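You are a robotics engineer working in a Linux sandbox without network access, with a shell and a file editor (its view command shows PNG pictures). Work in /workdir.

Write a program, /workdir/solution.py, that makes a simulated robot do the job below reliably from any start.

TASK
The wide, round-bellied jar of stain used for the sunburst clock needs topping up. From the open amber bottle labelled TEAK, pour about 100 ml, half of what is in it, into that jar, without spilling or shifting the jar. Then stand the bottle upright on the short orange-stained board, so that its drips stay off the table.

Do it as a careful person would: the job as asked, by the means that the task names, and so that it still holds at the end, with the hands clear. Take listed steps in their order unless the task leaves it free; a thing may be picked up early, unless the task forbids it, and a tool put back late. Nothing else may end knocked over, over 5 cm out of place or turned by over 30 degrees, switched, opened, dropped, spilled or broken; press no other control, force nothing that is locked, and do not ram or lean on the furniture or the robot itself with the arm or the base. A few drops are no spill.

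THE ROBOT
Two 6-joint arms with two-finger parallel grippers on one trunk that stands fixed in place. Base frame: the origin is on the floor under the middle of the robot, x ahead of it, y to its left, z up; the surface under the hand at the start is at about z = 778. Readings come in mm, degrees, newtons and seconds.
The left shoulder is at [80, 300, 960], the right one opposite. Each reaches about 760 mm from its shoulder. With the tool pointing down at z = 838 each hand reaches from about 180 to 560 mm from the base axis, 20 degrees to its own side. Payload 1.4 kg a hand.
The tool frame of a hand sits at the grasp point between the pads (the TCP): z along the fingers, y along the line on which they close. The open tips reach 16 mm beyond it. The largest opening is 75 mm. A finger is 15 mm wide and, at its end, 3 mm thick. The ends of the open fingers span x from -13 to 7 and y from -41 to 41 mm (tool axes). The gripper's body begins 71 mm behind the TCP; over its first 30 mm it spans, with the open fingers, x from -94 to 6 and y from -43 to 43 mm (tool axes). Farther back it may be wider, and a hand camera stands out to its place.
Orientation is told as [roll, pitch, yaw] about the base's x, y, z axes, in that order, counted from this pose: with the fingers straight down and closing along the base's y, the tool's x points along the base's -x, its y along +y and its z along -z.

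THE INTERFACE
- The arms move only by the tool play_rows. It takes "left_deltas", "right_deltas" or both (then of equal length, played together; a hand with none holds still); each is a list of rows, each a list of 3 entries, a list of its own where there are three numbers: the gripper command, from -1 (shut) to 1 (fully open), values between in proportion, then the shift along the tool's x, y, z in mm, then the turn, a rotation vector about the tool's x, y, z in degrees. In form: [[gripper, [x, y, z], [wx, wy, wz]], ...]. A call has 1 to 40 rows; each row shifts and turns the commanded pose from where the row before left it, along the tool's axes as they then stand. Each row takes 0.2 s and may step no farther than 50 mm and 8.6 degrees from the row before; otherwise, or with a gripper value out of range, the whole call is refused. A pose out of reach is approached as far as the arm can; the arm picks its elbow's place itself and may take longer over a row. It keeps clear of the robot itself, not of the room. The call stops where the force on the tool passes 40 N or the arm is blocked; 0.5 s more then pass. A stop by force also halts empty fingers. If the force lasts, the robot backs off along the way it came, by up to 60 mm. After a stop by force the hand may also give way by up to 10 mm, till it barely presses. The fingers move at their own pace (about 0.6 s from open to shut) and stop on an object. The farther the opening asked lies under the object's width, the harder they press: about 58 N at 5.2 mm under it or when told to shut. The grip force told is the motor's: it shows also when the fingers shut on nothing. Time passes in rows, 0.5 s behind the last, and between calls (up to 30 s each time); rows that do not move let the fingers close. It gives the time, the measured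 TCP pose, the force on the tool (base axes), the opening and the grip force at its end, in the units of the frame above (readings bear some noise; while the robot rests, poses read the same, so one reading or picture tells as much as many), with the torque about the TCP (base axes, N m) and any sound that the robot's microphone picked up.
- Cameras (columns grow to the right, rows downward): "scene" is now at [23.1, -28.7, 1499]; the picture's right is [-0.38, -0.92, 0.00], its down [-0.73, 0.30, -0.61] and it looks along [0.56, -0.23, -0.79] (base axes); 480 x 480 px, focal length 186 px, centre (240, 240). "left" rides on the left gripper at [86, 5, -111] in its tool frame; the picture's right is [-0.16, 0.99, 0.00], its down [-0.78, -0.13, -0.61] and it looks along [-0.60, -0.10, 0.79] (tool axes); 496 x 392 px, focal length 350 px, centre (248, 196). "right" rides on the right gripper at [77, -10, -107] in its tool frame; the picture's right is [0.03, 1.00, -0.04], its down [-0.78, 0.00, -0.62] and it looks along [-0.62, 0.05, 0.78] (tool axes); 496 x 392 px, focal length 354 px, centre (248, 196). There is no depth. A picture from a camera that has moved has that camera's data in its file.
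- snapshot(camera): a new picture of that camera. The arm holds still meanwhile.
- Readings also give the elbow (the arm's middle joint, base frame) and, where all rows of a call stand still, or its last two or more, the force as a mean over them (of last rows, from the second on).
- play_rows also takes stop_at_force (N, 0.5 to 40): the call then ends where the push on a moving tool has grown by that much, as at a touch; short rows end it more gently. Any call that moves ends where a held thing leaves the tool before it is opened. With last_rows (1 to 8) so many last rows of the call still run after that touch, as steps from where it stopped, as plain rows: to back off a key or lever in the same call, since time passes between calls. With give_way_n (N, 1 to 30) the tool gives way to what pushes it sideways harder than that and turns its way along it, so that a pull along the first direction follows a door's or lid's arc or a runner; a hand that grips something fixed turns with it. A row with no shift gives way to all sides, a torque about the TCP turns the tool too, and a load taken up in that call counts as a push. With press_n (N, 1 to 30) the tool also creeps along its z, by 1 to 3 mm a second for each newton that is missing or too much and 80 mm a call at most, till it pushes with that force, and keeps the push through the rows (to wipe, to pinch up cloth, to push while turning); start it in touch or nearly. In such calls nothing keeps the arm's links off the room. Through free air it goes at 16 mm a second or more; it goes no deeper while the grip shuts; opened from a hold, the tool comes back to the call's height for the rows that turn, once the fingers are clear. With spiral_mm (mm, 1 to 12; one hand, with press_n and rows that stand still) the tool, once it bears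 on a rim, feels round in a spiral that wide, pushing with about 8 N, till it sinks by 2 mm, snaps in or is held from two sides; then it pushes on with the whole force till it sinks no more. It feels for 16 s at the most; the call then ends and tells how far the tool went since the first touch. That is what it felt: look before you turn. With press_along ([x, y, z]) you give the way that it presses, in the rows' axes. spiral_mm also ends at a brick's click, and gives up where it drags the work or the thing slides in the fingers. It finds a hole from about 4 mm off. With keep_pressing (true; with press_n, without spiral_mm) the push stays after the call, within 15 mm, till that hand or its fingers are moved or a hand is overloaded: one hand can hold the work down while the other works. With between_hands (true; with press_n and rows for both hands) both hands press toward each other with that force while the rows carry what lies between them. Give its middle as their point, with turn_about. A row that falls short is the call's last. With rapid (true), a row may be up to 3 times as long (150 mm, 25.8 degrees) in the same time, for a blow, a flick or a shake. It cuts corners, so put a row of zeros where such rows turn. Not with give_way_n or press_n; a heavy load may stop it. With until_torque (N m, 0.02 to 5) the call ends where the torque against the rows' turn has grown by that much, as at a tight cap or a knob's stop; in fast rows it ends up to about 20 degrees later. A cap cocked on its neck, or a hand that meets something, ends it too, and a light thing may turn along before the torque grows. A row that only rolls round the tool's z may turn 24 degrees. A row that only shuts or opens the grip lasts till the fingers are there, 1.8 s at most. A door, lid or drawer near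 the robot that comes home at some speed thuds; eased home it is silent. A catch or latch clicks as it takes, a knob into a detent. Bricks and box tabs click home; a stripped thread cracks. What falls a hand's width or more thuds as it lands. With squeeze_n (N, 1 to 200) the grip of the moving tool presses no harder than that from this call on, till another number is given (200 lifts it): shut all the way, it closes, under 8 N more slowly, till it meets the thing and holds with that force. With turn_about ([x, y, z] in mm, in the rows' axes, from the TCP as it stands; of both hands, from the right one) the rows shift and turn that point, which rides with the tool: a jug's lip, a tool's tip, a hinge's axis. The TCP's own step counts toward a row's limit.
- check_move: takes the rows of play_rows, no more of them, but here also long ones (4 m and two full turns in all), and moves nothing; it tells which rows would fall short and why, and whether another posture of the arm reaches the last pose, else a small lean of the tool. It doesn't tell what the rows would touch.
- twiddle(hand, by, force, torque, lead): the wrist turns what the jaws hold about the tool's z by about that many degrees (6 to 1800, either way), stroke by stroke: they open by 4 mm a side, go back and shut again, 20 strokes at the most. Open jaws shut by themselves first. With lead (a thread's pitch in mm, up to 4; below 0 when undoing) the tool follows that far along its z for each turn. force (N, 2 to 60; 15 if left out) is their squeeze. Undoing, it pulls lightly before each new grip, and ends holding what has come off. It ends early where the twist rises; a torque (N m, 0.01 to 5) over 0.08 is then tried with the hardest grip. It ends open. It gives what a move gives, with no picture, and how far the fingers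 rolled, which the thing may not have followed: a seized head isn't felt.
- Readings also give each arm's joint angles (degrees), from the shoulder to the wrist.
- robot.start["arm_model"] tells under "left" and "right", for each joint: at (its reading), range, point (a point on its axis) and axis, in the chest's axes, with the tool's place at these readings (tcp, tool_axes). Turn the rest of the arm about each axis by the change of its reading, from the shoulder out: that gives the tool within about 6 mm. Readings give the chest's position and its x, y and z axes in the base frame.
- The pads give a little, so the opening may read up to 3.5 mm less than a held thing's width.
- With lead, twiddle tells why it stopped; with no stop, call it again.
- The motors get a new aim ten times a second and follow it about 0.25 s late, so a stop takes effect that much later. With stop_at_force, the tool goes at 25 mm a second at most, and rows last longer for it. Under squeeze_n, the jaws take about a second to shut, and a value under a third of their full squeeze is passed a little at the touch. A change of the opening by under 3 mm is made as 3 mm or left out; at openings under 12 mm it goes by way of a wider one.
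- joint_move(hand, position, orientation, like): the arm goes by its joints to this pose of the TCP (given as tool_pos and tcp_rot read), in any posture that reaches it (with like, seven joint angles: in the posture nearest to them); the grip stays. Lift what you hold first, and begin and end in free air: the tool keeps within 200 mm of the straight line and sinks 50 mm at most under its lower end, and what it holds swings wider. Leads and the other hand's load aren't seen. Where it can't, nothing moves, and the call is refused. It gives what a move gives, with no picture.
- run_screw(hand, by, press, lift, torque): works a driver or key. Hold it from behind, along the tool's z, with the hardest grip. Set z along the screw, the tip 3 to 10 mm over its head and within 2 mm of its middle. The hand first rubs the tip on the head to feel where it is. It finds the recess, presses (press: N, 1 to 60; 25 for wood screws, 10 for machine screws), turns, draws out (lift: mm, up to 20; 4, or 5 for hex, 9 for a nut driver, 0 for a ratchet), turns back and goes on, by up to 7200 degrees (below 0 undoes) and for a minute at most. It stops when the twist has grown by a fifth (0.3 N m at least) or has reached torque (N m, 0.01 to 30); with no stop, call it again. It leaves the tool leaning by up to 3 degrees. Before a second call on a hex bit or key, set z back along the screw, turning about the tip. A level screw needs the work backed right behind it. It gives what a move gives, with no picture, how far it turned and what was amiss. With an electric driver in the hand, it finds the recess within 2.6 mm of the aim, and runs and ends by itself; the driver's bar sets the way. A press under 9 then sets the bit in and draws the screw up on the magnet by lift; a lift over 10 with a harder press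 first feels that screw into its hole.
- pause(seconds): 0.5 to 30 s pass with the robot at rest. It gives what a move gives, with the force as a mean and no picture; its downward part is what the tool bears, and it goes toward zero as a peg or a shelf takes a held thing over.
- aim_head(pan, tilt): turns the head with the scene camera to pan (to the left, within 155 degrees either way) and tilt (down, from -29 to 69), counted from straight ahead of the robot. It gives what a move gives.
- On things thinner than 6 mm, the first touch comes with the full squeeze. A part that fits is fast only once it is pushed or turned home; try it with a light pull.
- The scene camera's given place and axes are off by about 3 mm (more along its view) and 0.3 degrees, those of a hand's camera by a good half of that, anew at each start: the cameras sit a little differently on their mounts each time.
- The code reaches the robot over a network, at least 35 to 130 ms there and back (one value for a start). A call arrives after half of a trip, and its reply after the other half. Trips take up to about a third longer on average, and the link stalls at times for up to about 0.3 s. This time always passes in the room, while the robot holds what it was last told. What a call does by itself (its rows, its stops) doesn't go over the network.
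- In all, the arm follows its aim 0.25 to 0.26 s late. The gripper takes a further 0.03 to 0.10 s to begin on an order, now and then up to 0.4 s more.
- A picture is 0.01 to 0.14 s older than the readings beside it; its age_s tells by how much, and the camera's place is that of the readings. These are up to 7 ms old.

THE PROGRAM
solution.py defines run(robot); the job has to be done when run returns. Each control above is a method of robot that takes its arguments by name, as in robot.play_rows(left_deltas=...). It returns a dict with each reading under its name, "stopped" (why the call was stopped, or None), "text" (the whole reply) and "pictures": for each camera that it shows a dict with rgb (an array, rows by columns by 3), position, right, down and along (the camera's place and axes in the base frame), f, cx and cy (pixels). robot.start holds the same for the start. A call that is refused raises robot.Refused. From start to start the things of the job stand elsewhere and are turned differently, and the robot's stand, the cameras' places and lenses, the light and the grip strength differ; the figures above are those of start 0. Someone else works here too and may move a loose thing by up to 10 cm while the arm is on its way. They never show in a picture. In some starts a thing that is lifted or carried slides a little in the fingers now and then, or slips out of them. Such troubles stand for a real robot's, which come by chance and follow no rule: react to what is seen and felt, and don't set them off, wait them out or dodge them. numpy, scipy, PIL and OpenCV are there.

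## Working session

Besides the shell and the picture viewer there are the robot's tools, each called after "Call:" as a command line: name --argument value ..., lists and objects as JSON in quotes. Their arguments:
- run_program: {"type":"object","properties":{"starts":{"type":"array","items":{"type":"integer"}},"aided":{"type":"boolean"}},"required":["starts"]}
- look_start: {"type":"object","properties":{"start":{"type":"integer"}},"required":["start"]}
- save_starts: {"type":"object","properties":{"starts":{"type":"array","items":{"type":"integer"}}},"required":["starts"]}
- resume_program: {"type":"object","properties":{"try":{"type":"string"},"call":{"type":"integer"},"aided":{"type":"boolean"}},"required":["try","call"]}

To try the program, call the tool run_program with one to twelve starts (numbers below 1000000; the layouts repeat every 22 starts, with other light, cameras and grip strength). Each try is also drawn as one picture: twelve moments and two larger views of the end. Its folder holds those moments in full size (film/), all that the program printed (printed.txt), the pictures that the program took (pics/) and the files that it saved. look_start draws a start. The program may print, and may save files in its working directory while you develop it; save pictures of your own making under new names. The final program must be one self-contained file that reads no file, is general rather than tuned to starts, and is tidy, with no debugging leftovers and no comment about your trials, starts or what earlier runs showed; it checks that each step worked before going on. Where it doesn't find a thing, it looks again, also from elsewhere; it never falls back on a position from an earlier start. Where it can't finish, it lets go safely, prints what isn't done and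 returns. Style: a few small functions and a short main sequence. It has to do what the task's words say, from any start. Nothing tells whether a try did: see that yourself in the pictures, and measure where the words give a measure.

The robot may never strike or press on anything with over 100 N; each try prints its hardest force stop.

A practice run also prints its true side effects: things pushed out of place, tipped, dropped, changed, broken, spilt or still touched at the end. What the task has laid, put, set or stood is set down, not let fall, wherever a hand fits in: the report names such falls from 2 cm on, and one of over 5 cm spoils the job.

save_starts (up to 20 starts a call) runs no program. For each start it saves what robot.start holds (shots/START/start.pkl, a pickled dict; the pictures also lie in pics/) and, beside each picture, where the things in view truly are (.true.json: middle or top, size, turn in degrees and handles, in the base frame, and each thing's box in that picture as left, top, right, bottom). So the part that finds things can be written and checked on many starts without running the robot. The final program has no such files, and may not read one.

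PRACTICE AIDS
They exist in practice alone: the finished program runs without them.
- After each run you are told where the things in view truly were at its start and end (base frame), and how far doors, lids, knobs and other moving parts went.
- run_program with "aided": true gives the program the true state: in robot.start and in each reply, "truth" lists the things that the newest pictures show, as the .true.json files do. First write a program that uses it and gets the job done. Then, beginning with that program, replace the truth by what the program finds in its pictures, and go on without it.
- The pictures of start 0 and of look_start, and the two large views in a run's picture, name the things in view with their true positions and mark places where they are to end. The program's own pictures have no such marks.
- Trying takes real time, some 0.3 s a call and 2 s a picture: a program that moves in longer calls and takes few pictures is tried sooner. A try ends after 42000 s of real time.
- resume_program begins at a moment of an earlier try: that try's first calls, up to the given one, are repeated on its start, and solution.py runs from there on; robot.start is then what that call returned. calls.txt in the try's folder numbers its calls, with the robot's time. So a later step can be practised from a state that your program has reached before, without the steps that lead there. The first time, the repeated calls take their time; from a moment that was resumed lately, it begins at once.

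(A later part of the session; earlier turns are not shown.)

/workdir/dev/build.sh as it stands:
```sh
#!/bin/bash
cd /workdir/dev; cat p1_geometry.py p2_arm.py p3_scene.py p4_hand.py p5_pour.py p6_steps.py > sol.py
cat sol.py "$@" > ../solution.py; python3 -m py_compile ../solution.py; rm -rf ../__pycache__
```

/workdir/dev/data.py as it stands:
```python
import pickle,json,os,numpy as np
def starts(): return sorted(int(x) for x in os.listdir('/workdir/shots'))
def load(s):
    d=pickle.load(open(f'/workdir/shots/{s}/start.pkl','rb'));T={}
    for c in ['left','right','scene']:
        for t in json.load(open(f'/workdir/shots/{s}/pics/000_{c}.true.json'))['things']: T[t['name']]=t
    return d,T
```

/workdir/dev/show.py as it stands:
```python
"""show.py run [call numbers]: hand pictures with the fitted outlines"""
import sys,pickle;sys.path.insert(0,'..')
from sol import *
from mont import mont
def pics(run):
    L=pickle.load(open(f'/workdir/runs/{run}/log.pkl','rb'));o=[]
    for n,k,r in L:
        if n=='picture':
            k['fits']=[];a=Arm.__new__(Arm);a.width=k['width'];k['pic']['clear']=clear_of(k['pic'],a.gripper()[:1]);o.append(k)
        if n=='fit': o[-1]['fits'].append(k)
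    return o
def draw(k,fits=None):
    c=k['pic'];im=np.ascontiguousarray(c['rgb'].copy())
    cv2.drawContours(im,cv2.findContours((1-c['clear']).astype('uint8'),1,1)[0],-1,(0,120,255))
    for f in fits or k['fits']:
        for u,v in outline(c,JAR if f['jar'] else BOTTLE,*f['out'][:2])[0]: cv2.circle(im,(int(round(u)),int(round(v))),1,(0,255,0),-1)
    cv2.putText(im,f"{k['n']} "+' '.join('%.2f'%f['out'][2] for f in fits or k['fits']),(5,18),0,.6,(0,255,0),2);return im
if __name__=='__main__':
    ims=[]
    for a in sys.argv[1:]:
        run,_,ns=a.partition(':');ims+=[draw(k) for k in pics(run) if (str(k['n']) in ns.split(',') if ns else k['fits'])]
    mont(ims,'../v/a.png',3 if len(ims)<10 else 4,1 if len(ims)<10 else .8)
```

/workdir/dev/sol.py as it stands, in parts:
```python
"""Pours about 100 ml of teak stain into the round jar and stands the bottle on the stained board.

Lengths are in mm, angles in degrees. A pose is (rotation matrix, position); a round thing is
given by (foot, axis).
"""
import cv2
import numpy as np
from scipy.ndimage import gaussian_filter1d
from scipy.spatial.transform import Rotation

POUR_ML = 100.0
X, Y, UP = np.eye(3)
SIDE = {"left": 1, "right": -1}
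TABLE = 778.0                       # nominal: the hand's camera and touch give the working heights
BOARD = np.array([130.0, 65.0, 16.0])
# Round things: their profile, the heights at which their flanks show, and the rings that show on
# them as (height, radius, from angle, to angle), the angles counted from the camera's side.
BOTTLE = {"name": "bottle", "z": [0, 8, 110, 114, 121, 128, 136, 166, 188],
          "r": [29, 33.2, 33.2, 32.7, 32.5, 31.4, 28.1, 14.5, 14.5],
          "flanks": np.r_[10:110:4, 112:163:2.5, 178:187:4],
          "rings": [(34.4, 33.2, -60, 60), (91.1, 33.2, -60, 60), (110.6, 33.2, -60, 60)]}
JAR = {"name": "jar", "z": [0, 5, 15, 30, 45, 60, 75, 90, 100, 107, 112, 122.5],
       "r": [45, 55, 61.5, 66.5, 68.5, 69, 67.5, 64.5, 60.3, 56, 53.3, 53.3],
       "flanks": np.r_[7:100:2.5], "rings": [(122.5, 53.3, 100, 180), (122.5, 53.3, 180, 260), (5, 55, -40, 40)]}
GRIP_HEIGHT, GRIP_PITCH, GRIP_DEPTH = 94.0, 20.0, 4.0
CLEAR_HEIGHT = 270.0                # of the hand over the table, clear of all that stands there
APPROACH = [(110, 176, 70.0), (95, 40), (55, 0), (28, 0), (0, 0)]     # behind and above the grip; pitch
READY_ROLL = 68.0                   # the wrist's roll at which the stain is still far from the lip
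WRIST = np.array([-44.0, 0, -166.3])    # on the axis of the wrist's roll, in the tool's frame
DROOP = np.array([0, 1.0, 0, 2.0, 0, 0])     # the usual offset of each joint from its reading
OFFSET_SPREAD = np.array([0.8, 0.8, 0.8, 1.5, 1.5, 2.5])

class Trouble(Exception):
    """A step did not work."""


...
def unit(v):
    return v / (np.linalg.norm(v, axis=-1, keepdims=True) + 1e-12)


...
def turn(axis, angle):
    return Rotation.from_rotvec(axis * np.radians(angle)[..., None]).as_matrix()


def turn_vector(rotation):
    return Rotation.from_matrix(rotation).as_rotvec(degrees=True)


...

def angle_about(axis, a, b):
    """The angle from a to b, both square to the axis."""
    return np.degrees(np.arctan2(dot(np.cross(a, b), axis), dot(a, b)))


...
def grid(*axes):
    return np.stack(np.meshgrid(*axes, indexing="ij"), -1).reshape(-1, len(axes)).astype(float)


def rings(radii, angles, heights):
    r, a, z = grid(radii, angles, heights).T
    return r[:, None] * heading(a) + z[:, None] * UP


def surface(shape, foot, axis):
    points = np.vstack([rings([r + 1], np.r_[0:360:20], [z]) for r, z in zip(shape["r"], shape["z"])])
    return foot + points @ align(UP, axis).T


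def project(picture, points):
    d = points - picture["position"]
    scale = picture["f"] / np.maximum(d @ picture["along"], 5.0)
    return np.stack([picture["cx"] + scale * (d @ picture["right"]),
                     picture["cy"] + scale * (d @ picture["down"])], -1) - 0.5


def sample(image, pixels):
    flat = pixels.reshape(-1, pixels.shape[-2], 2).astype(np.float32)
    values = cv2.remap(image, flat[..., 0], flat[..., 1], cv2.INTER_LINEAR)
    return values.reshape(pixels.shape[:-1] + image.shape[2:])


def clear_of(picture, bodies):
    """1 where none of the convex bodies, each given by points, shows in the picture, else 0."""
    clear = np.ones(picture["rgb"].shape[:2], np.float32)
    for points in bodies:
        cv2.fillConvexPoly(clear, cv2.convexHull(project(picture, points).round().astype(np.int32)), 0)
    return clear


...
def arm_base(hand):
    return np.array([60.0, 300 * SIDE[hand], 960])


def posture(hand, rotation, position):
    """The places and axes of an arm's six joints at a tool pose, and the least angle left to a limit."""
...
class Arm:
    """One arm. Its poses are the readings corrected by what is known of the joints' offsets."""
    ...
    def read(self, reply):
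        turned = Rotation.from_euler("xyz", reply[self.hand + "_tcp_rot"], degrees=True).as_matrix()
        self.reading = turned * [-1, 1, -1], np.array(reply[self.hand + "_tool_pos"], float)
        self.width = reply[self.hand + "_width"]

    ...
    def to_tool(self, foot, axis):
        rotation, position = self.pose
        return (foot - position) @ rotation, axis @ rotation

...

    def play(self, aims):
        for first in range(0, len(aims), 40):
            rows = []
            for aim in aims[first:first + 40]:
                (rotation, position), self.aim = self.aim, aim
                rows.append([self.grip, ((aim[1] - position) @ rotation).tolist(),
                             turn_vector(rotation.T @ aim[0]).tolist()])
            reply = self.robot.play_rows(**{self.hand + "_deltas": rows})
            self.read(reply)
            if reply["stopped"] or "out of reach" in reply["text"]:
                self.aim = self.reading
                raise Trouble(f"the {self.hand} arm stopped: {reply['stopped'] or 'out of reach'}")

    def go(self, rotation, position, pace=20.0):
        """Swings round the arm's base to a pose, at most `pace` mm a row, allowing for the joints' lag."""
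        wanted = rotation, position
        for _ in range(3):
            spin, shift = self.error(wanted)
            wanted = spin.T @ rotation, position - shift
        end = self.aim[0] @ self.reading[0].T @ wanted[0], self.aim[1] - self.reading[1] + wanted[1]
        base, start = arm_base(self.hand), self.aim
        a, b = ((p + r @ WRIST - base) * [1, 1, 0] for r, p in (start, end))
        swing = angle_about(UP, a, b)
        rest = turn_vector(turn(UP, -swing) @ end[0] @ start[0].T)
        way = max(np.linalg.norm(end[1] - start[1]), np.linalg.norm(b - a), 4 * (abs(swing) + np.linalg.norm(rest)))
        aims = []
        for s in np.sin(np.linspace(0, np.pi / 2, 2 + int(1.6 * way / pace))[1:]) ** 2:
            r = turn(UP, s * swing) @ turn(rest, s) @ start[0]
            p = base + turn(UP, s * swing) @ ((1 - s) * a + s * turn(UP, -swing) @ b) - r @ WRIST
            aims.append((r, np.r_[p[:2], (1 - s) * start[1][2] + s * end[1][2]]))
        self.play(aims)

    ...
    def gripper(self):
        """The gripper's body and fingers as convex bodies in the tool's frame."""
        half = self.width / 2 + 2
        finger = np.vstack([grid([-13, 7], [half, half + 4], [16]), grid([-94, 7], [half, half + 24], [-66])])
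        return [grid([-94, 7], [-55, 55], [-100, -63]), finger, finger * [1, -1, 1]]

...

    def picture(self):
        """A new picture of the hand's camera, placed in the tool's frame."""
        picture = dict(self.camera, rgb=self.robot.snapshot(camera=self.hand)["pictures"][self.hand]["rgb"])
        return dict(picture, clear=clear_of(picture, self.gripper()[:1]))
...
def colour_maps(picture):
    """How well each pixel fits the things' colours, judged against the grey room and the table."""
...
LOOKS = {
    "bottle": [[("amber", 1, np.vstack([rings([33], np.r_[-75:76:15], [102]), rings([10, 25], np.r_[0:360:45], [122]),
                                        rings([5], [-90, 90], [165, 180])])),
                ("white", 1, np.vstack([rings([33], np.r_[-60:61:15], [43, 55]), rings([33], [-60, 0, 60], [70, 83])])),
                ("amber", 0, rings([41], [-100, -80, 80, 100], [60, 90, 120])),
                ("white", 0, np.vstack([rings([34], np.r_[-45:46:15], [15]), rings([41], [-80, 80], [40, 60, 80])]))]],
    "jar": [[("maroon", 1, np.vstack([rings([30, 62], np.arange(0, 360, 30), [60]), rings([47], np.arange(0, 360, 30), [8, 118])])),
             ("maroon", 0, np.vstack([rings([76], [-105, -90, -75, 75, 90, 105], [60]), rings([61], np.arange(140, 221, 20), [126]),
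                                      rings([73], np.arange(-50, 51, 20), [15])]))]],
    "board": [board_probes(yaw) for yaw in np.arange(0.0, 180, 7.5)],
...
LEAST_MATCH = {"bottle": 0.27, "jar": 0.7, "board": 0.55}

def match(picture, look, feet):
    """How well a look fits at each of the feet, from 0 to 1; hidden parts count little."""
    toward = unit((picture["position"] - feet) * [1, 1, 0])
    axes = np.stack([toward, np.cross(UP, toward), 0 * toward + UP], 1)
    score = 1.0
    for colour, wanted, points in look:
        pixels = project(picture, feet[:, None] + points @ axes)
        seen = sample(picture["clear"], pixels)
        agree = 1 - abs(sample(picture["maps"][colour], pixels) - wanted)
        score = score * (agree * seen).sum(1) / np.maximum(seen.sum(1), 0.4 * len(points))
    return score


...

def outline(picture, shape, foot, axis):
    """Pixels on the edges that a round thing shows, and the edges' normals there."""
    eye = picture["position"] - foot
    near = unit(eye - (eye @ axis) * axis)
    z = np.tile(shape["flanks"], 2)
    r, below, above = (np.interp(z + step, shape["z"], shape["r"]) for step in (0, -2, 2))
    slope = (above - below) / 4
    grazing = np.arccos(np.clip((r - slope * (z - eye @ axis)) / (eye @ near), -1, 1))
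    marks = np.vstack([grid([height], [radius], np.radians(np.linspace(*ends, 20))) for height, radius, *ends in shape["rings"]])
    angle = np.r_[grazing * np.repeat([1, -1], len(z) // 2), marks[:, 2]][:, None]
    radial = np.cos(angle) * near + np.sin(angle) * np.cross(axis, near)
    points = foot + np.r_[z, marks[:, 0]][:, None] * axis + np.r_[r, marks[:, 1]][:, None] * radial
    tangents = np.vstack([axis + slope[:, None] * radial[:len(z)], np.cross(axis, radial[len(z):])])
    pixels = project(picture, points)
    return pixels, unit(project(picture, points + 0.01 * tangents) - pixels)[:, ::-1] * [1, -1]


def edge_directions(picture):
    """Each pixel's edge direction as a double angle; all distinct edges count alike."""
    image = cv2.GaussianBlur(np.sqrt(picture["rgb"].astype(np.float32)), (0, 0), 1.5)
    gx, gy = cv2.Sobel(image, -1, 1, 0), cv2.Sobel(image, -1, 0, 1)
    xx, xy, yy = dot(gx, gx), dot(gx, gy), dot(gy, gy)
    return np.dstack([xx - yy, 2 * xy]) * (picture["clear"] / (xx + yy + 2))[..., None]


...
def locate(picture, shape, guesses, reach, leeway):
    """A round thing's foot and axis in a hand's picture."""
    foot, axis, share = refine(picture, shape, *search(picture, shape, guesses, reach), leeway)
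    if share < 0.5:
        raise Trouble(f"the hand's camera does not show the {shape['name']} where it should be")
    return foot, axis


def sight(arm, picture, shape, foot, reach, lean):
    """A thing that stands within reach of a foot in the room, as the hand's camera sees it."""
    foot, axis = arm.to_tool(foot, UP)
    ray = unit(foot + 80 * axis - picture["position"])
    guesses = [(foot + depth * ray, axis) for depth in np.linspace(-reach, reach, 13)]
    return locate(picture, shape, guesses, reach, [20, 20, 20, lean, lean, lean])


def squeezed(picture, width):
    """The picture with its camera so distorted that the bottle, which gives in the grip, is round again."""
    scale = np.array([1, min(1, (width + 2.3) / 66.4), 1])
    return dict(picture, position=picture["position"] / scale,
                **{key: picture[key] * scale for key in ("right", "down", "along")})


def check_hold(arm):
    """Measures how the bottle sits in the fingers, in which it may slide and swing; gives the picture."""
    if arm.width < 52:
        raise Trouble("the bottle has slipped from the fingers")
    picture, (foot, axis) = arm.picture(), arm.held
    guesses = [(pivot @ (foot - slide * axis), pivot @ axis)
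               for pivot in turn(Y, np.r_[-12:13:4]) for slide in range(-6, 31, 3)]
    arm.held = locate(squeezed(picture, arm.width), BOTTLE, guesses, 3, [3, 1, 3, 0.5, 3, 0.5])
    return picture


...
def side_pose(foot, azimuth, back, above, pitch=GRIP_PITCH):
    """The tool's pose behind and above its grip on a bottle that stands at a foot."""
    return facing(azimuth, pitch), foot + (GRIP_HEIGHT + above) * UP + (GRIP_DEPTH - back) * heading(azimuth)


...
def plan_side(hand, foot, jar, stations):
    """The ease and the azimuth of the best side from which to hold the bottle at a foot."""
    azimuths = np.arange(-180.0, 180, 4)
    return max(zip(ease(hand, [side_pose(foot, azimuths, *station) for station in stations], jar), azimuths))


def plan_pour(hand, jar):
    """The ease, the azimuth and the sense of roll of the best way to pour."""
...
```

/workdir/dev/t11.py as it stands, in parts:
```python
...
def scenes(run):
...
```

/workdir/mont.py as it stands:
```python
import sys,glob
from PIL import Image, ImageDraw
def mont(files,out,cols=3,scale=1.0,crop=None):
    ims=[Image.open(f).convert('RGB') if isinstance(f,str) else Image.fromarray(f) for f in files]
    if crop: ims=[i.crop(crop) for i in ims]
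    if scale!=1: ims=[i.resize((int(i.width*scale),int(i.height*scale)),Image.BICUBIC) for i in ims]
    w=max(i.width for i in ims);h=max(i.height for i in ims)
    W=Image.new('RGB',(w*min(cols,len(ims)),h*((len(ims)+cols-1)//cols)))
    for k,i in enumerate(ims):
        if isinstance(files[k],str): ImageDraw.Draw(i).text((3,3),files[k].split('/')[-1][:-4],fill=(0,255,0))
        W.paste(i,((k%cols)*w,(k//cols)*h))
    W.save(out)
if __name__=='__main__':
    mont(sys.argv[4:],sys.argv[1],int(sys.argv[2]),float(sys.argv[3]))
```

View /workdir/v/a.png

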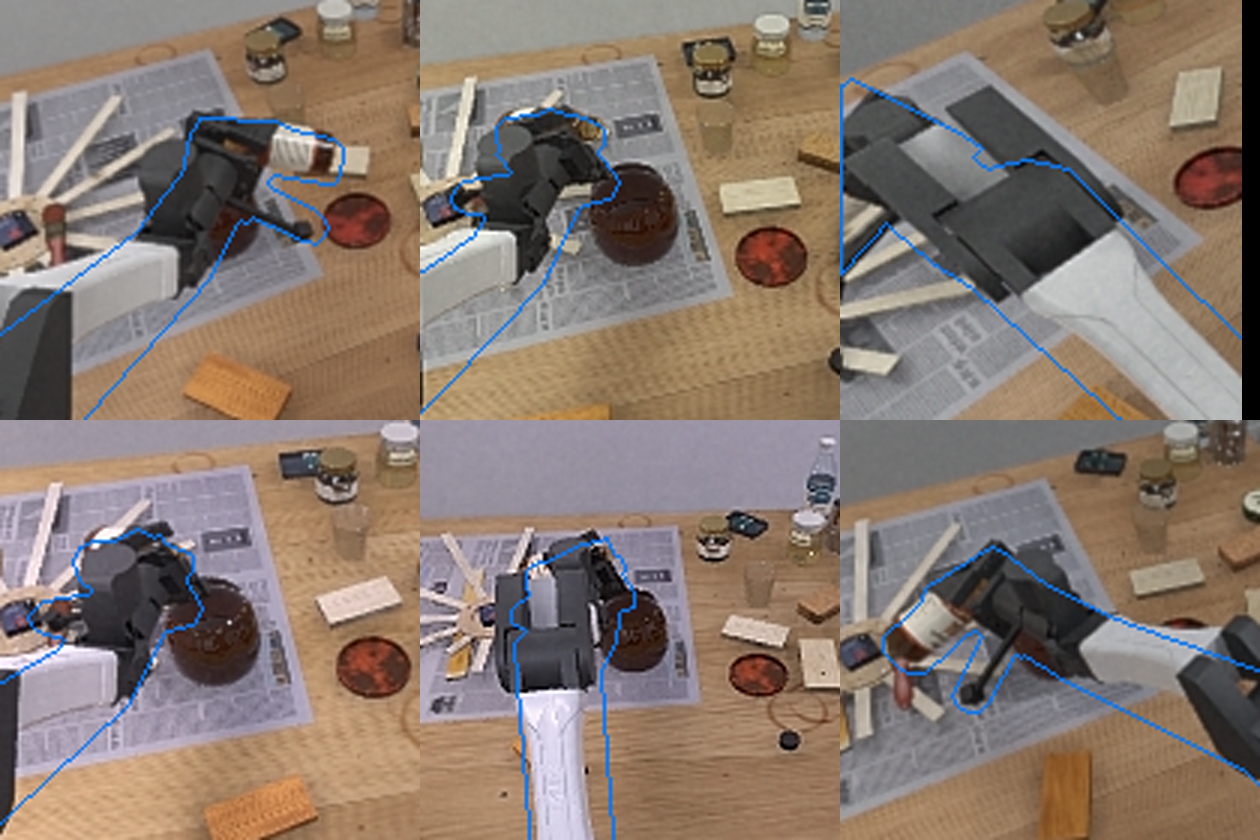

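```bash
cd /workdir/dev && cat > t12.py <<'E'
from t11 import *
import sol
def bodies(self):
    rotation, position = self.pose
    (base, shoulder, elbow, cuff, wrist, _), axes, _ = posture(self.hand, rotation, position)
    knuckle = elbow + turn(axes[2], -76.2) @ unit(cuff - elbow) * 60
    motor = 45 * axes[4]
    chain=[shoulder, elbow, knuckle, cuff, cuff - motor, wrist - motor, wrist, position + rotation @ [-44, 0, -110]]
    ball = np.vstack([rings([42], np.arange(0, 360, 45), [-20, 20]), [45 * UP, -45 * UP]])
    carried = self.gripper() + [np.vstack([ball / 2 + self.camera["position"], ball / 2 + [0, 0, -110]])]
    carried += [surface(BOTTLE, *self.held)] if self.held else []
    return ([np.vstack([a + ball, b + ball]) for a, b in zip(chain, chain[1:])]
                + [position + points @ rotation.T for points in carried])
Arm.bodies=bodies
ims=[]
for run,idx in (('014_start3',[0,3,-4]),('014_start0',[0,3,5]),('014_start8',[3,5]),('014_start5',[-4])):
    S=scenes(run)
    for i in idx:
        p=S[i];im=cv2.resize(p['rgb'],None,fx=1.2,fy=1.2);cv2.drawContours(im,cv2.findContours(cv2.resize((1-p['clear']).astype('uint8'),None,fx=1.2,fy=1.2),1,1)[0],-1,(0,120,255));ims.append(im[80:500])
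mont(ims,'../v/a.png',3,1)
E
python3 t12.py
```

```text
(no output)
```

View /workdir/v/a.png

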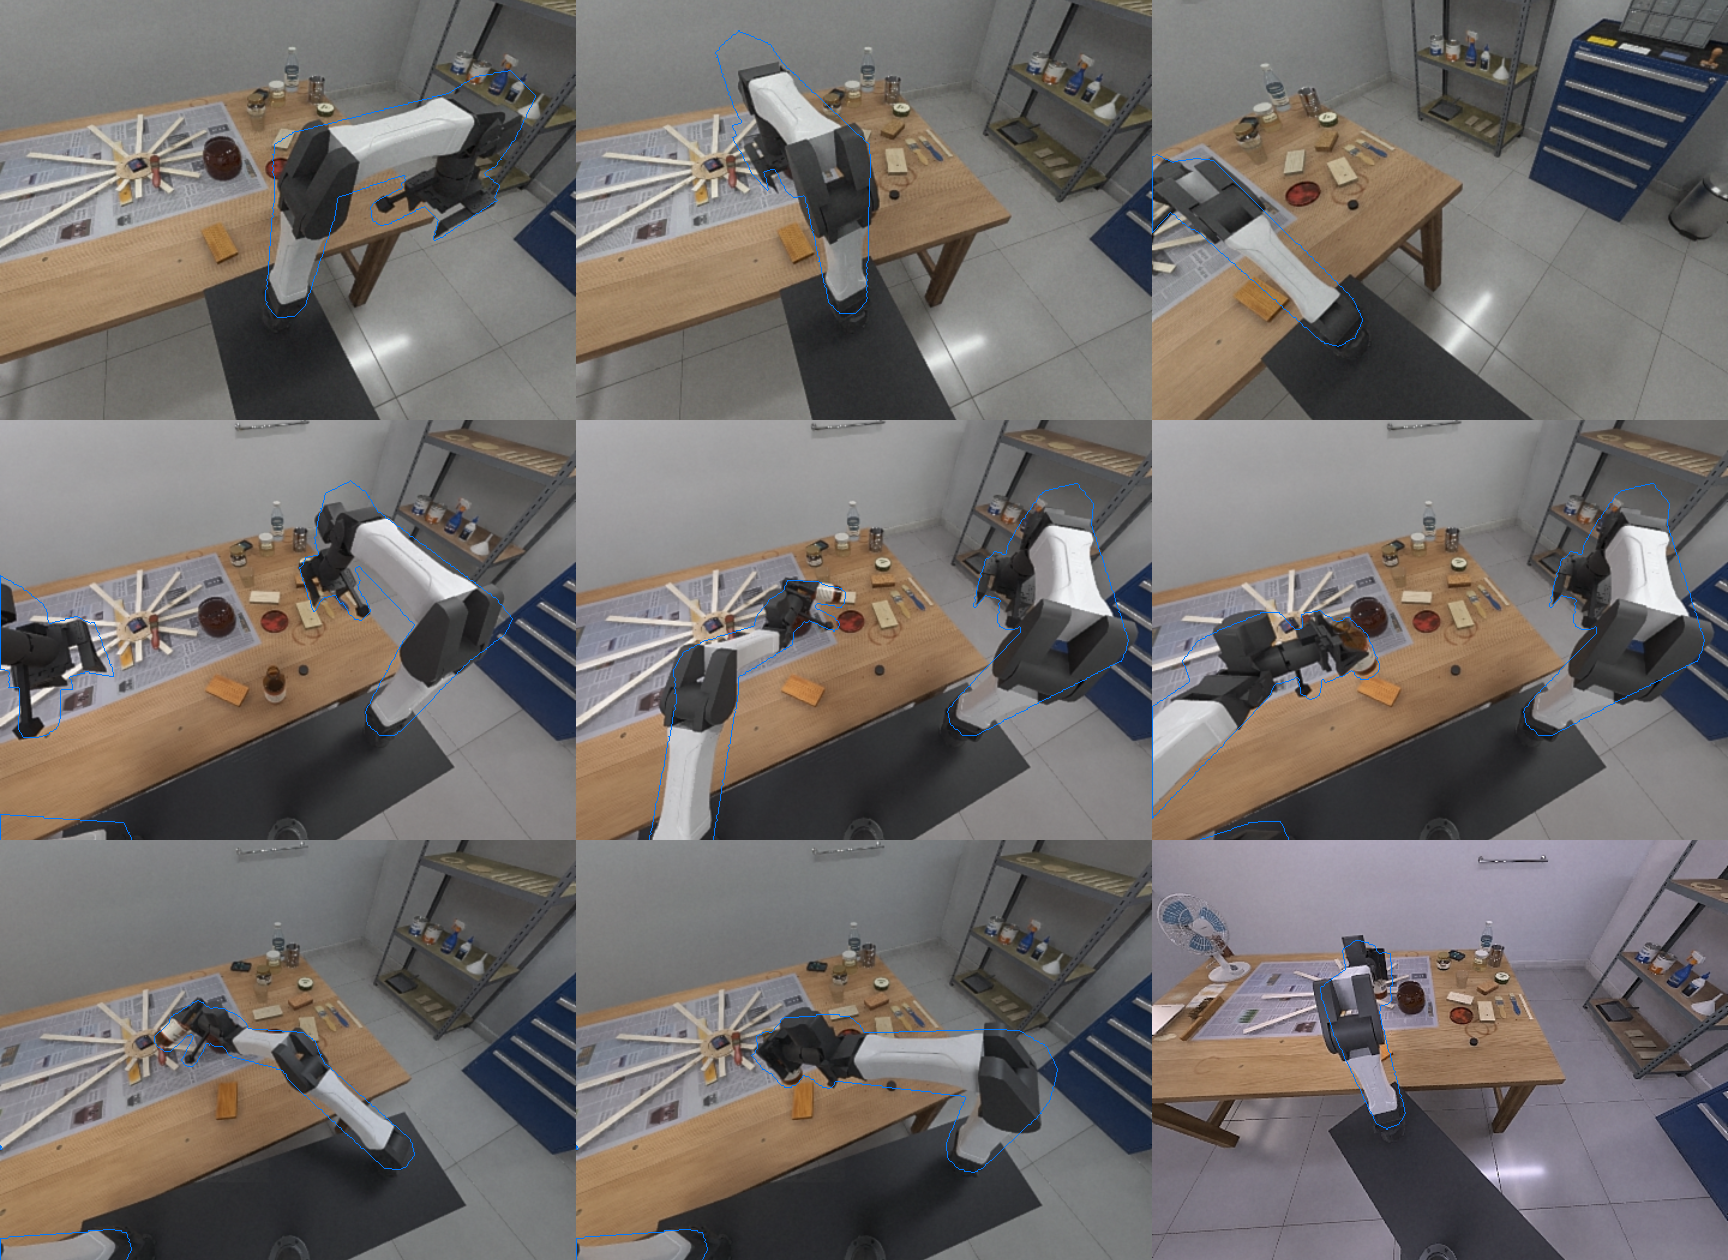

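```bash
cd /workdir/dev && cat > t13.py <<'E'
from sol import *
from data import *
np.set_printoptions(precision=0,suppress=True,linewidth=200)
tall={};dj=[];db=[];dbb=[]
for s in starts():
    d,T=load(s);tz=T['round stain jar']['centre'][2]-61 if 'round stain jar' in T else 778
    for n,t in T.items():
        if 'centre' in t and 'size' in t:
            top=t['centre'][2]+t['size'][2]/2-tz
            r=min(np.hypot(t['centre'][0]-60,t['centre'][1]-y) for y in (300,-300))
            if top>35: tall.setdefault(n,[]).append((r,top))
    try:
        j,b,o=[np.array(T[k]['centre'][:2]) for k in ('round stain jar','teak stain bottle','stained sample board')]
        dj.append(np.linalg.norm(j-b));db.append(np.linalg.norm(j-o));dbb.append(np.linalg.norm(b-o))
        if s<22: print(s,d['head pan, tilt'],j,b,o,np.array([np.linalg.norm(j-arm_base(h)[:2]) for h in SIDE]))
    except KeyError as e: print(s,e)
for n,v in tall.items(): v=np.array(v);print(n,len(v),'min r',v[:,0].min().round(),'top',v[:,1].max())
print(min(dj),min(db),min(dbb))
E
python3 t13.py; grep -h -m1 "fit bottle" ../runs/01[234]*/notes.txt
```

```text
0 [-22.5, 52.4] [645.   4.] [289. -99.] [368.  43.] [656. 659.]
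1 [-18.0, 50.4] [644. -40.] [ 264. -159.] [351. 119.] [676. 639.]
2 [-17.3, 54.7] [653. -11.] [ 435. -110.] [398.   2.] [670. 660.]
3 [66.6, 48.8] [ 95. 910.] [239. 627.] [ -8. 599.] [ 611. 1211.]
4 [-13.2, 51.5] [655.  24.] [ 254. -116.] [379.  -1.] [656. 677.]
5 [46.1, 50.6] [498. 761.] [500. 513.] [220. 649.] [ 636. 1148.]
6 [-79.9, 35.7] [ 139. -892.] [  32. -716.] [ 256. -649.] [1195.  597.]
7 [-3.0, 57.0] [714.  14.] [ 436. -139.] [417.  88.] [714. 725.]
8 [-17.7, 52.0] [662.  60.] [463. -83.] [399.  84.] [648. 701.]
9 [3.2, 48.0] [673.  56.] [ 480. -217.] [337.  64.] [660. 709.]
10 [13.0, 54.1] [667.  76.] [371. -21.] [321. 135.] [647. 714.]
11 [-18.0, 47.9] [701. -31.] [ 339. -126.] [417.   3.] [721. 695.]
12 [-7.6, 47.3] [699. -32.] [ 503. -156.] [411.  80.] [720. 693.]
13 [-17.2, 61.1] [712.  42.] [ 522. -182.] [355.  90.] [701. 736.]
14 [-18.9, 59.0] [678. -19.] [ 344. -222.] [314.  79.] [695. 679.]
15 [-17.2, 51.0] [723. -57.] [385. -61.] [382.  72.] [753. 706.]
16 [-5.4, 54.2] [705.  35.] [ 426. -132.] [376. 142.] [697. 727.]
17 [-1.0, 58.8] [695.  82.] [ 511. -180.] [351. 109.] [671. 741.]
18 [-12.1, 55.7] [595.   5.] [ 460. -181.] [385. -65.] [611. 616.]
19 [-16.7, 54.5] [697. -43.] [ 424. -189.] [454. -84.] [723. 687.]
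20 [2.1, 52.6] [645.  49.] [ 408. -103.] [374.  99.] [637. 681.]
21 [3.0, 45.0] [729.   9.] [ 462. -163.] [408.  39.] [730. 737.]
teak stain bottle 68 min r 248.0 top 188.0
round stain jar 68 min r 597.0 top 122.0
mixing cup 4 min r 753.0 top 70.0
205.9732992404598 221.35943621178654 109.20164833920778
  fit bottle mid [ -4.4  -0.2 217.3] axis [  0.9 -63.2] share 0.75 dt 0.07
  fit bottle mid [-20.2   2.5 208.3] axis [ -0.3 -67.2] share 0.74 dt 0.08
  fit bottle mid [ -4.6  -1.  218.3] axis [  1.2 -63.9] share 0.81 dt 0.01
  fit bottle mid [-36.7 -17.  207.1] axis [  1.3 -69.5] share 0.80 dt 0.02
  fit bottle mid [-55.9   4.3 190.8] axis [ -0.1 -71.9] share 0.74 dt 0.02
  fit bottle mid [-17.3 -23.8 215.1] axis [  2.4 -74.8] share 0.58 dt 0.01
  fit bottle mid [-14.1  -7.9 202.2] axis [ -1.8 -65.4] share 0.73 dt 0.01
  fit bottle mid [ -1.7 -11.7 196.1] axis [  1.9 -73.4] share 0.62 dt 0.01
  fit bottle mid [-28.   17.1 210.9] axis [ -2.8 -76.8] share 0.54 dt 0.02
  fit bottle mid [-29.8  13.1 191.3] axis [ -1.2 -70. ] share 0.82 dt 0.02
```

```bash
cd /workdir/dev && cat > t9.py <<'E'
from show import *
import glob
ims=[]
for d in sorted(glob.glob('/workdir/runs/014*'))+['013_start7']:
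    ims.append(draw(pics(d.split('/')[-1])[0]))
mont(ims,'../v/a.png',3,1)
E
python3 t9.py
```

```text
(no output)
```

View /workdir/v/a.png

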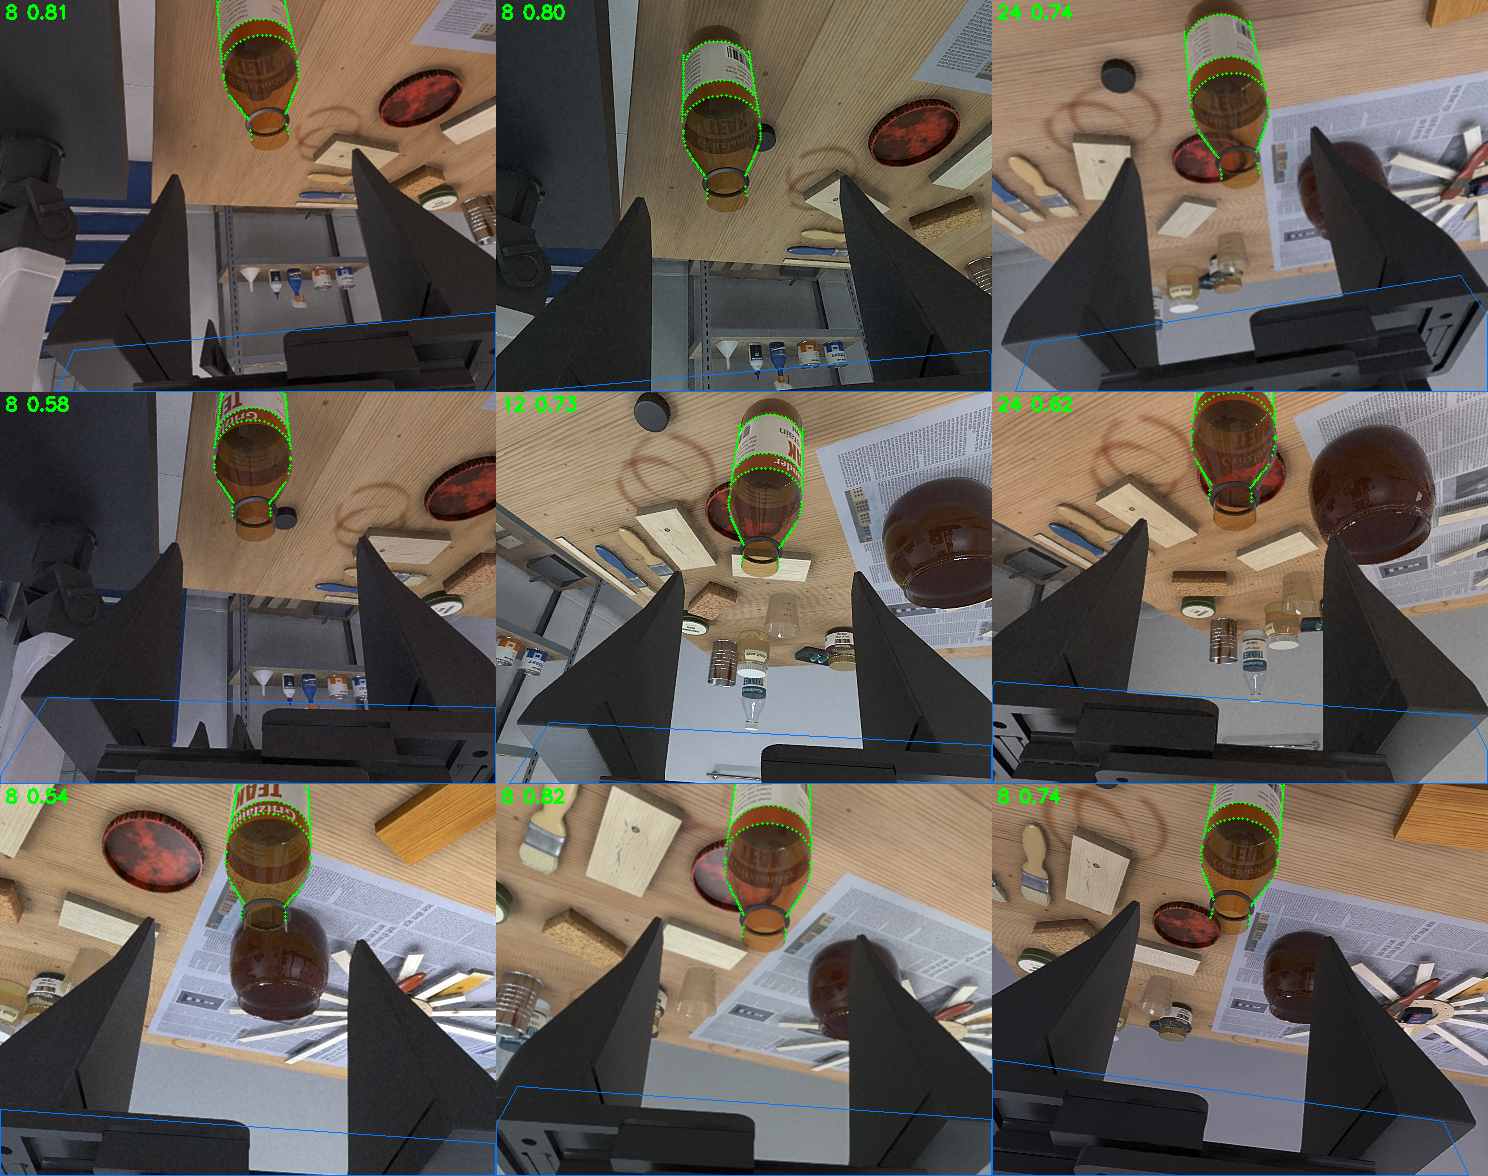

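```bash
cd /workdir/dev && cat > t14.py <<'E'
from sol import *
from data import *
np.set_printoptions(precision=0,suppress=True,linewidth=200)
TR=[]
for s in range(22):
    d,T=load(s);TR.append({n:np.r_[T[k]['centre'][:2],TABLE] for n,k in {'jar':'round stain jar','bottle':'teak stain bottle','board':'stained sample board'}.items()})
for first in [(110,176,70.),(140,176,70.),(165,176,70.),(150,176,75.),(130,160,75.),(150,160,70.),(170,160,66.)]:
    A=[first]+APPROACH[1:]
    e=np.array([max(min(plan_side(h,t['bottle'],t['jar'],A)[0],plan_pour(h,t['jar'])[0]) for h in SIDE) for t in TR])
    R,p=side_pose(np.zeros(3),0.,*first);c=p+R@[85,0,-110]
    print(first,e,'label bottom %.0f'%(np.degrees(np.arctan2(c[2]-34,-c[0]-33))-first[2]+38))
# camera mounts
a=[]
class Fake:
    def __init__(s,d): s.start=d
for s in starts():
    d,T=load(s)
    for h in SIDE:
        c=Arm(Fake(d),h).camera;a.append([np.degrees(np.arctan2(-c['along'][0],c['along'][2])),np.degrees(np.arctan(196/c['f']))])
a=np.array(a);print(a.min(0),a.max(0),np.percentile(a[:,1]-(a[:,0]-38),[0,10,50,90]))
E
python3 t14.py
```

```text
(110, 176, 70.0) [14. 11. 12.  9. 14. 14. 12. 12. 16. 13. 14. 12. 15. 15.  3. 11. 11. 15. 12. 10. 11. 13.] label bottom 26
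(140, 176, 70.0) [15. 13. 12.  8. 15. 16. 12. 11. 16. 13. 15. 14. 16. 16. -0. 11. 11. 16. 12.  9. 12. 13.] label bottom 23
(165, 176, 70.0) [15. 14. 13.  8. 15. 16. 12. 11. 16. 13. 15. 16. 17. 17.  6. 10. 11. 17. 11.  8. 15. 12.] label bottom 20
(150, 176, 75.0) [10.  8.  9.  5.  9.  9.  9.  8. 11. 10. 11.  8. 10. 10. -3.  9.  8. 10.  9.  6.  7. 10.] label bottom 18
(130, 160, 75.0) [13. 10. 12.  9. 12. 12. 11. 11. 14. 12. 14. 10. 13. 13.  2. 11. 11. 14. 11.  9. 10. 12.] label bottom 19
(150, 160, 70.0) [18. 18. 15. 10. 17. 20. 14. 14. 17. 15. 16. 17. 18. 17.  8. 13. 14. 17. 14. 11. 18. 15.] label bottom 20
(170, 160, 66.0) [18. 19. 20. 10. 18. 20. 15. 20. 20. 17. 18. 17. 18. 17. 20. 13. 20. 17. 16. 17. 20. 17.] label bottom 20
[32. 25.] [43. 31.] [21. 23. 27. 32.]
```

```bash
cd /workdir/dev && mkdir -p old14 && cp p?_*.py wrap.py sol.py old14/ && cat > t15.py <<'E'
from t11 import *
np.set_printoptions(precision=0,suppress=True,linewidth=200)
for run in ('014_start3','014_start5','014_start0'):
    L=pickle.load(open(f'/workdir/runs/{run}/log.pkl','rb'));a=Arm(Fake(L[0][2]),'left');e=[]
    for name,k,r in L[1:]:
        if name=='play_rows' and 'left_deltas' in k:
            a.read(r);J=posture('left',*a.reading)[0];e.append(np.r_[J[2]-r['left_elbow'],posture('left',*a.pose)[0][2]-r['left_elbow']])
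    e=np.array(e);print(run,abs(e).max(0))
print([k for k in r if k!='pictures'])
print(L[0][2]['arm_model']['left'])
E
python3 t15.py; grep -n "spot jar" ../runs/014_start5/notes.txt;  grep -B6 -m3 "spot jar" ../runs/014_start5/notes.txt | tail -8
```

```text
014_start3 [1. 1. 1. 5. 6. 4.]
014_start5 [1. 1. 1. 5. 5. 4.]
014_start0 [1. 1. 1. 5. 4. 5.]
['stopped', 'text', 'taken', 'truth']
{'at': [0.23, 26.46, 0.0, 92.83, 61.04, 90.28, -0.37], 'range': [[-148.0, 173.0], [-88.0, 118.0], [0.0, 0.0], [2.0, 175.0], [-88.0, 88.0], [2.0, 178.0], [-118.0, 118.0]], 'point': [[60.0, 300.0, -40.9], [80.0, 299.9, 0.0], [80.0, 299.9, 0.0], [197.6, 299.4, 236.3], [440.7, 298.5, 168.8], [479.8, 298.3, 94.6], [440.1, 298.7, 59.5]], 'axis': [[0.0, 0.0, -1.0], [0.0039, 1.0, 0.0], [0.0, 0.0, 0.0], [0.0039, 1.0, 0.0], [0.0039, 1.0, 0.0], [1.0, -0.0039, -0.0057], [0.0057, -0.005, 1.0]], 'slides': [False, False, False, False, False, False, False], 'tcp': [395.3, 299.8, -71.2], 'tool_axes': [[-0.9999, 0.0104, 0.0057], [0.0104, 0.9999, 0.0049], [-0.0057, 0.005, -1.0]]}
3:#3  spot jar [498.7 771.2 778. ] score 0.95 true [498.0, 761.0, 847.0] 0
47:#34  spot jar [498.1 772.5 778. ] score 0.99 true [498.0, 761.0, 847.0] 0
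--
#29 t56 l 28 at [ 346.1  735.2 1055.9] lag [ -3.7  -8.2 -22.3] w 61.7 m64 true [342.0, 733.0, 1055.0] 3
#30 t63 l 30 at [ 343.8  743.7 1044.7] lag [ -4.2  -5.3 -17.4] w 61.7 m46 true [340.0, 741.0, 1043.0] 60
  fit bottle mid [ 1.  -1.7 -3.1] axis [  0.4 -20.6] share 0.69 dt 0.01
  fit jar mid [ -55.9 -135.1  168.2] axis [ 56.7 -24.6] share 0.60 dt 0.01 room [494.4 765.5 848.8] true [498.0, 761.0, 847.0] 0
#32 t68 l 22 at [441.9 857.4 984.5] lag [ -5.4  -3.7 -27.7] w 61.7 m45 true [439.0, 854.0, 980.0] 67
#33 t70 l 3 at [443.9 859.2 973.7] lag [ -3.3  -1.9 -23.8] w 61.7 m45 true [441.0, 856.0, 970.0] 67
#34  spot jar [498.1 772.5 778. ] score 0.99 true [498.0, 761.0, 847.0] 0
```

```bash
cd /workdir/dev && python3 - <<'E'
import re
s=open('p1_geometry.py').read()
head=s[:s.index('class Trouble')]
new='''"""Pours about 100 ml of teak stain into the round jar and stands the bottle on the stained board.

Lengths are in mm, angles in degrees. A pose is (rotation matrix, position); the bottle is given
by (foot, axis).
"""
import cv2
import numpy as np
from scipy.ndimage import gaussian_filter1d
from scipy.spatial.transform import Rotation

POUR_ML = 100.0
X, Y, UP = np.eye(3)
SIDE = {"left": 1, "right": -1}
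TABLE = 778.0                       # nominal: the hand's camera and touch give the working heights
BOARD = np.array([130.0, 65.0, 16.0])
JAR_HEIGHT, BOTTLE_HEIGHT = 122.5, 188.0
PROFILE = ([0, 8, 110, 114, 121, 128, 136, 166, BOTTLE_HEIGHT],     # the bottle's heights and radii
           [29, 33.2, 33.2, 32.7, 32.5, 31.4, 28.1, 14.5, 14.5])
LABEL_EDGES = [34.4, 91.1, 110.6]
GRIP_HEIGHT, GRIP_PITCH, GRIP_DEPTH = 94.0, 20.0, 4.0
BODY_WIDTH = 52.0                   # the least opening of a hand that holds the bottle's body
CLEAR_HEIGHT = 270.0                # of the hand over the table, clear of all that stands there
APPROACH = [(170, 160, 66.0), (95, 40), (55, 0), (28, 0), (0, 0)]     # behind and above the grip; pitch
READY_TILT = 68.0                   # the bottle's tilt at which the stain is still far from the lip
WRIST = np.array([-44.0, 0, -166.3])    # on the axis of the wrist's roll, in the tool's frame
DROOP = np.array([0, 1.0, 0, 2.0, 0, 0])     # the usual offset of each joint from its reading
OFFSET_SPREAD = np.array([0.8, 0.8, 0.8, 1.5, 1.5, 2.5])


'''
s=s.replace(head,new)
s=s.replace('''def surface(shape, foot, axis):
    points = np.vstack([rings([r + 1], np.r_[0:360:20], [z]) for r, z in zip(shape["r"], shape["z"])])
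''','''def bottle_surface(foot, axis):
    points = np.vstack([rings([r + 3], np.r_[0:360:20], [z]) for z, r in zip(*PROFILE)])
''')
s=s.replace('''def angle_about(axis''','''def distance(a, b):
    """How far apart two places are on the table."""
    return np.linalg.norm((a - b)[..., :2], axis=-1)


def angle_about(axis''')
open('p1_geometry.py','w').write(s)

s=open('p2_arm.py').read()
old=s[s.index('    def play(self'):s.index('    def go(self')]
s=s.replace(old,'''    def play(self, aims):
        for first in range(0, len(aims), 40):
            path = [self.aim] + aims[first:first + 40]
            rows = [[self.grip, ((q - p) @ r).tolist(), turn_vector(r.T @ s).tolist()]
                    for (r, p), (s, q) in zip(path, path[1:])]
            try:
                reply = self.robot.play_rows(**{self.hand + "_deltas": rows})
            except self.robot.Refused as refusal:
                raise Trouble(f"a move was refused: {refusal}") from refusal
            self.read(reply)
            if reply["stopped"] or "out of reach" in reply["text"]:
                self.aim = self.reading
                raise Trouble(f"the {self.hand} arm stopped: {reply['stopped'] or 'out of reach'}")
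            self.aim = path[-1]

''')
old=s[s.index('    def bodies(self'):s.index('    def picture(self')]
s=s.replace(old,'''    def bodies(self):
        """The whole arm and what it holds as convex bodies in the room."""
        rotation, position = self.pose
        (_, shoulder, elbow, cuff, wrist, _), axes, _ = posture(self.hand, rotation, position)
        chain = [shoulder, elbow, elbow + 60 * turn(axes[2], -76.2) @ unit(cuff - elbow), cuff,
                 wrist - 45 * axes[4], wrist, position + rotation @ [-44, 0, -110]]
        ball = np.vstack([rings([48], np.r_[0:360:45], [-24, 24]), [50 * UP, -50 * UP]])
        carried = self.gripper() + [np.vstack([ball / 2 + self.camera["position"], ball / 2 + [0, 0, -110]])]
        carried += [bottle_surface(*self.held)] if self.held else []
        return ([np.vstack([a + ball, b + ball]) for a, b in zip(chain, chain[1:])]
                + [position + points @ rotation.T for points in carried])

''')
open('p2_arm.py','w').write(s)

s=open('p3_scene.py').read()
old=s[s.index('def match('):]
s=s.replace(old,'''def match(picture, looks, feet, in_view):
    """How well the best of the looks fits at each of the feet, from 0 to 1.

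    A thing of which less than the share in_view shows fits worse for it.
    """
    toward = unit((picture["position"] - feet) * [1, 1, 0])
    axes = np.stack([toward, np.cross(UP, toward), 0 * toward + UP], 1)

    def agreement(colour, wanted, points):
        pixels = project(picture, feet[:, None] + points @ axes)
        seen = sample(picture["clear"], pixels)
        agree = 1 - abs(sample(picture["maps"][colour], pixels) - wanted)
        return (agree * seen).sum(1) / np.maximum(seen.sum(1), in_view * len(points))

    return np.max([np.prod([agreement(*part) for part in look], 0) for look in looks], 0)


def spot(picture, name, places):
    """Where a thing's foot is in a scene picture, or None unless nearly all of it shows."""
    looks, feet = LOOKS[name], grid(np.r_[-400:900:10], np.r_[-1150:1150:10], [TABLE])
    feet = feet[np.min([distance(feet, arm_base(hand)) for hand in SIDE], 0) < 850]
    if name != "jar":
        feet = feet[distance(feet, places["jar"]) > 100]
    feet = feet[np.argsort(-match(picture, [looks[0][:1]], feet, 1.0))[:1200]]
    foot = feet[match(picture, looks, feet, 1.0).argmax()]
    for step in (8.0, 2.5, 0.6):
        feet = foot + step * grid(range(-4, 5), range(-4, 5), [0])
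        scores = match(picture, looks, feet, 0.4)
        foot = feet[scores.argmax()]
    if match(picture, looks, foot[None], 1.0)[0] < max(LEAST_MATCH[name], 0.85 * scores.max()):
        return None
    if name == "bottle" and "board" in places and distance(foot, places["board"]) < BOARD[0] / 2:
        ray = picture["position"] - foot - GRIP_HEIGHT * UP
        return foot + BOARD[2] * ray / ray[2]
    return foot
''')
s=s.replace('np.arange(0, 360, 30)','np.r_[0:360:30]').replace('np.arange(140, 221, 20)','np.r_[140:221:20]').replace('np.arange(-50, 51, 20)','np.r_[-50:51:20]')
open('p3_scene.py','w').write(s)

s=open('p4_hand.py').read()
old=s[s.index('def outline('):s.index('def edge_directions')]
s=s.replace(old,'''def outline(picture, foot, axis):
    """Pixels on the bottle's flanks and on the edges of its label, and the edges' normals there."""
    eye = picture["position"] - foot
    near = unit(eye - (eye @ axis) * axis)
    z = np.tile(np.r_[10:110:4, 112:163:2.5, 178:187:4], 2)
    r, below, above = (np.interp(z + step, *PROFILE) for step in (0, -2, 2))
    slope = (above - below) / 4
    grazing = np.arccos(np.clip((r - slope * (z - eye @ axis)) / (eye @ near), -1, 1))
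    flanks = np.c_[z, grazing * np.repeat([1, -1], len(z) // 2)]
    height, angle = np.vstack([flanks, grid(LABEL_EDGES, np.radians(np.linspace(-60, 60, 20)))]).T[..., None]
    radial = np.cos(angle) * near + np.sin(angle) * np.cross(axis, near)
    points = foot + height * axis + np.interp(height, *PROFILE) * radial
    tangents = np.vstack([axis + slope[:, None] * radial[:len(z)], np.cross(axis, radial[len(z):])])
    pixels = project(picture, points)
    return pixels, unit(project(picture, points + 0.01 * tangents) - pixels)[:, ::-1] * [1, -1]


''')
s=s.replace('picture, shape, ','picture, ').replace('''"""A round thing's foot and axis''','''"""The bottle's foot and axis''')
s=s.replace('''f"the hand's camera does not show the {shape['name']} where''','''"the hand's camera does not show the bottle where''')
old=s[s.index('def sight('):s.index('def squeezed')]
s=s.replace(old,'''def sight(arm, foot, reach):
    """The bottle that stands within reach of a foot in the room, as the hand's camera sees it."""
    picture, (foot, axis) = arm.picture(), arm.to_tool(foot, UP)
    ray = unit(foot + 80 * axis - picture["position"])
    guesses = [(foot + depth * ray, axis) for depth in np.linspace(-reach, reach, 13)]
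    return locate(picture, guesses, reach, [20, 20, 20, 5, 5, 5])


''')
s=s.replace('arm.width), BOTTLE, guesses','arm.width), guesses').replace('arm.width < 52','arm.width < BODY_WIDTH')
open('p4_hand.py','w').write(s)
E
cat > t_plan.py <<'E'
from sol import *
from data import *
np.set_printoptions(precision=1,suppress=True,linewidth=200)
class Fake:
    def __init__(s,d): s.start=d
    def snapshot(s,camera): return s.start
NAMES={'jar':'round stain jar','bottle':'teak stain bottle','board':'stained sample board'}
E={n:[] for n in NAMES}
for s in starts():
    d,T=load(s);arms=[Arm(Fake(d),h) for h in SIDE];p=d['pictures']['scene'];p=dict(p,maps=colour_maps(p),clear=clear_of(p,[b for a in arms for b in a.bodies()]))
    tr={n:np.r_[T[k]['centre'][:2],TABLE] for n,k in NAMES.items()}
    for n in tr:
        f=spot(p,n,{'jar':tr['jar']})
        if f is None or np.linalg.norm(f-tr[n])>18: print('   ',s,n,f,tr[n],match(p,LOOKS[n],tr[n][None],1),match(p,LOOKS[n],tr[n][None],.4))
        u=unit((tr[n]-p['position'])*[1,1,0])
        E[n].append([np.nan]*3 if f is None else [(f-tr[n])@u,(f-tr[n])@np.cross(UP,u),100*match(p,LOOKS[n],f[None],1)[0]])
E={n:np.array(e) for n,e in E.items()}
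for n,e in E.items(): print(n,np.nanmean(e,0),np.nanstd(e,0),np.nanmin(e,0),'minus bottle',np.nanmean(e-E['bottle'],0)[:2],np.nanstd(e-E['bottle'],0)[:2],np.nanmax(abs(e-E['bottle']),0)[:2])
E
./build.sh wrap.py; time python3 t_plan.py
```

```text
    5 board None [220. 649. 778.] [0.] [0.]
    11 jar [718.8 -27.6 778. ] [701. -31. 778.] [0.8] [0.8]
    27 board None [220. 649. 778.] [0.] [0.]
    37 bottle [608.1 -73.9 778. ] [385. -61. 778.] [0.4] [0.4]
    47 jar [ 98.1 928.7 778. ] [ 95. 910. 778.] [0.8] [0.8]
    49 board None [220. 649. 778.] [0.] [0.]
    50 jar [ 141.3 -911.2  778. ] [ 139. -892.  778.] [0.7] [0.7]
jar [ 0.8 -0.3 91.2] [7.4 4.3 3.6] [-12.7  -9.8  82.3] minus bottle [-3.9 -0.1] [26.9  4.4] [220.4  24.7]
bottle [ 4.7 -0.1 49. ] [27.1  4.3  7.8] [-11.8 -12.1  30.9] minus bottle [0. 0.] [0. 0.] [0. 0.]
board [ 2.  -0.  88.1] [4.8 3.3 4.6] [-8.2 -6.6 75.9] minus bottle [-2.7 -0. ] [27.8  3.8] [223.9  21.1]
real	0m17.701s
user	0m16.972s
sys	0m1.779s
```

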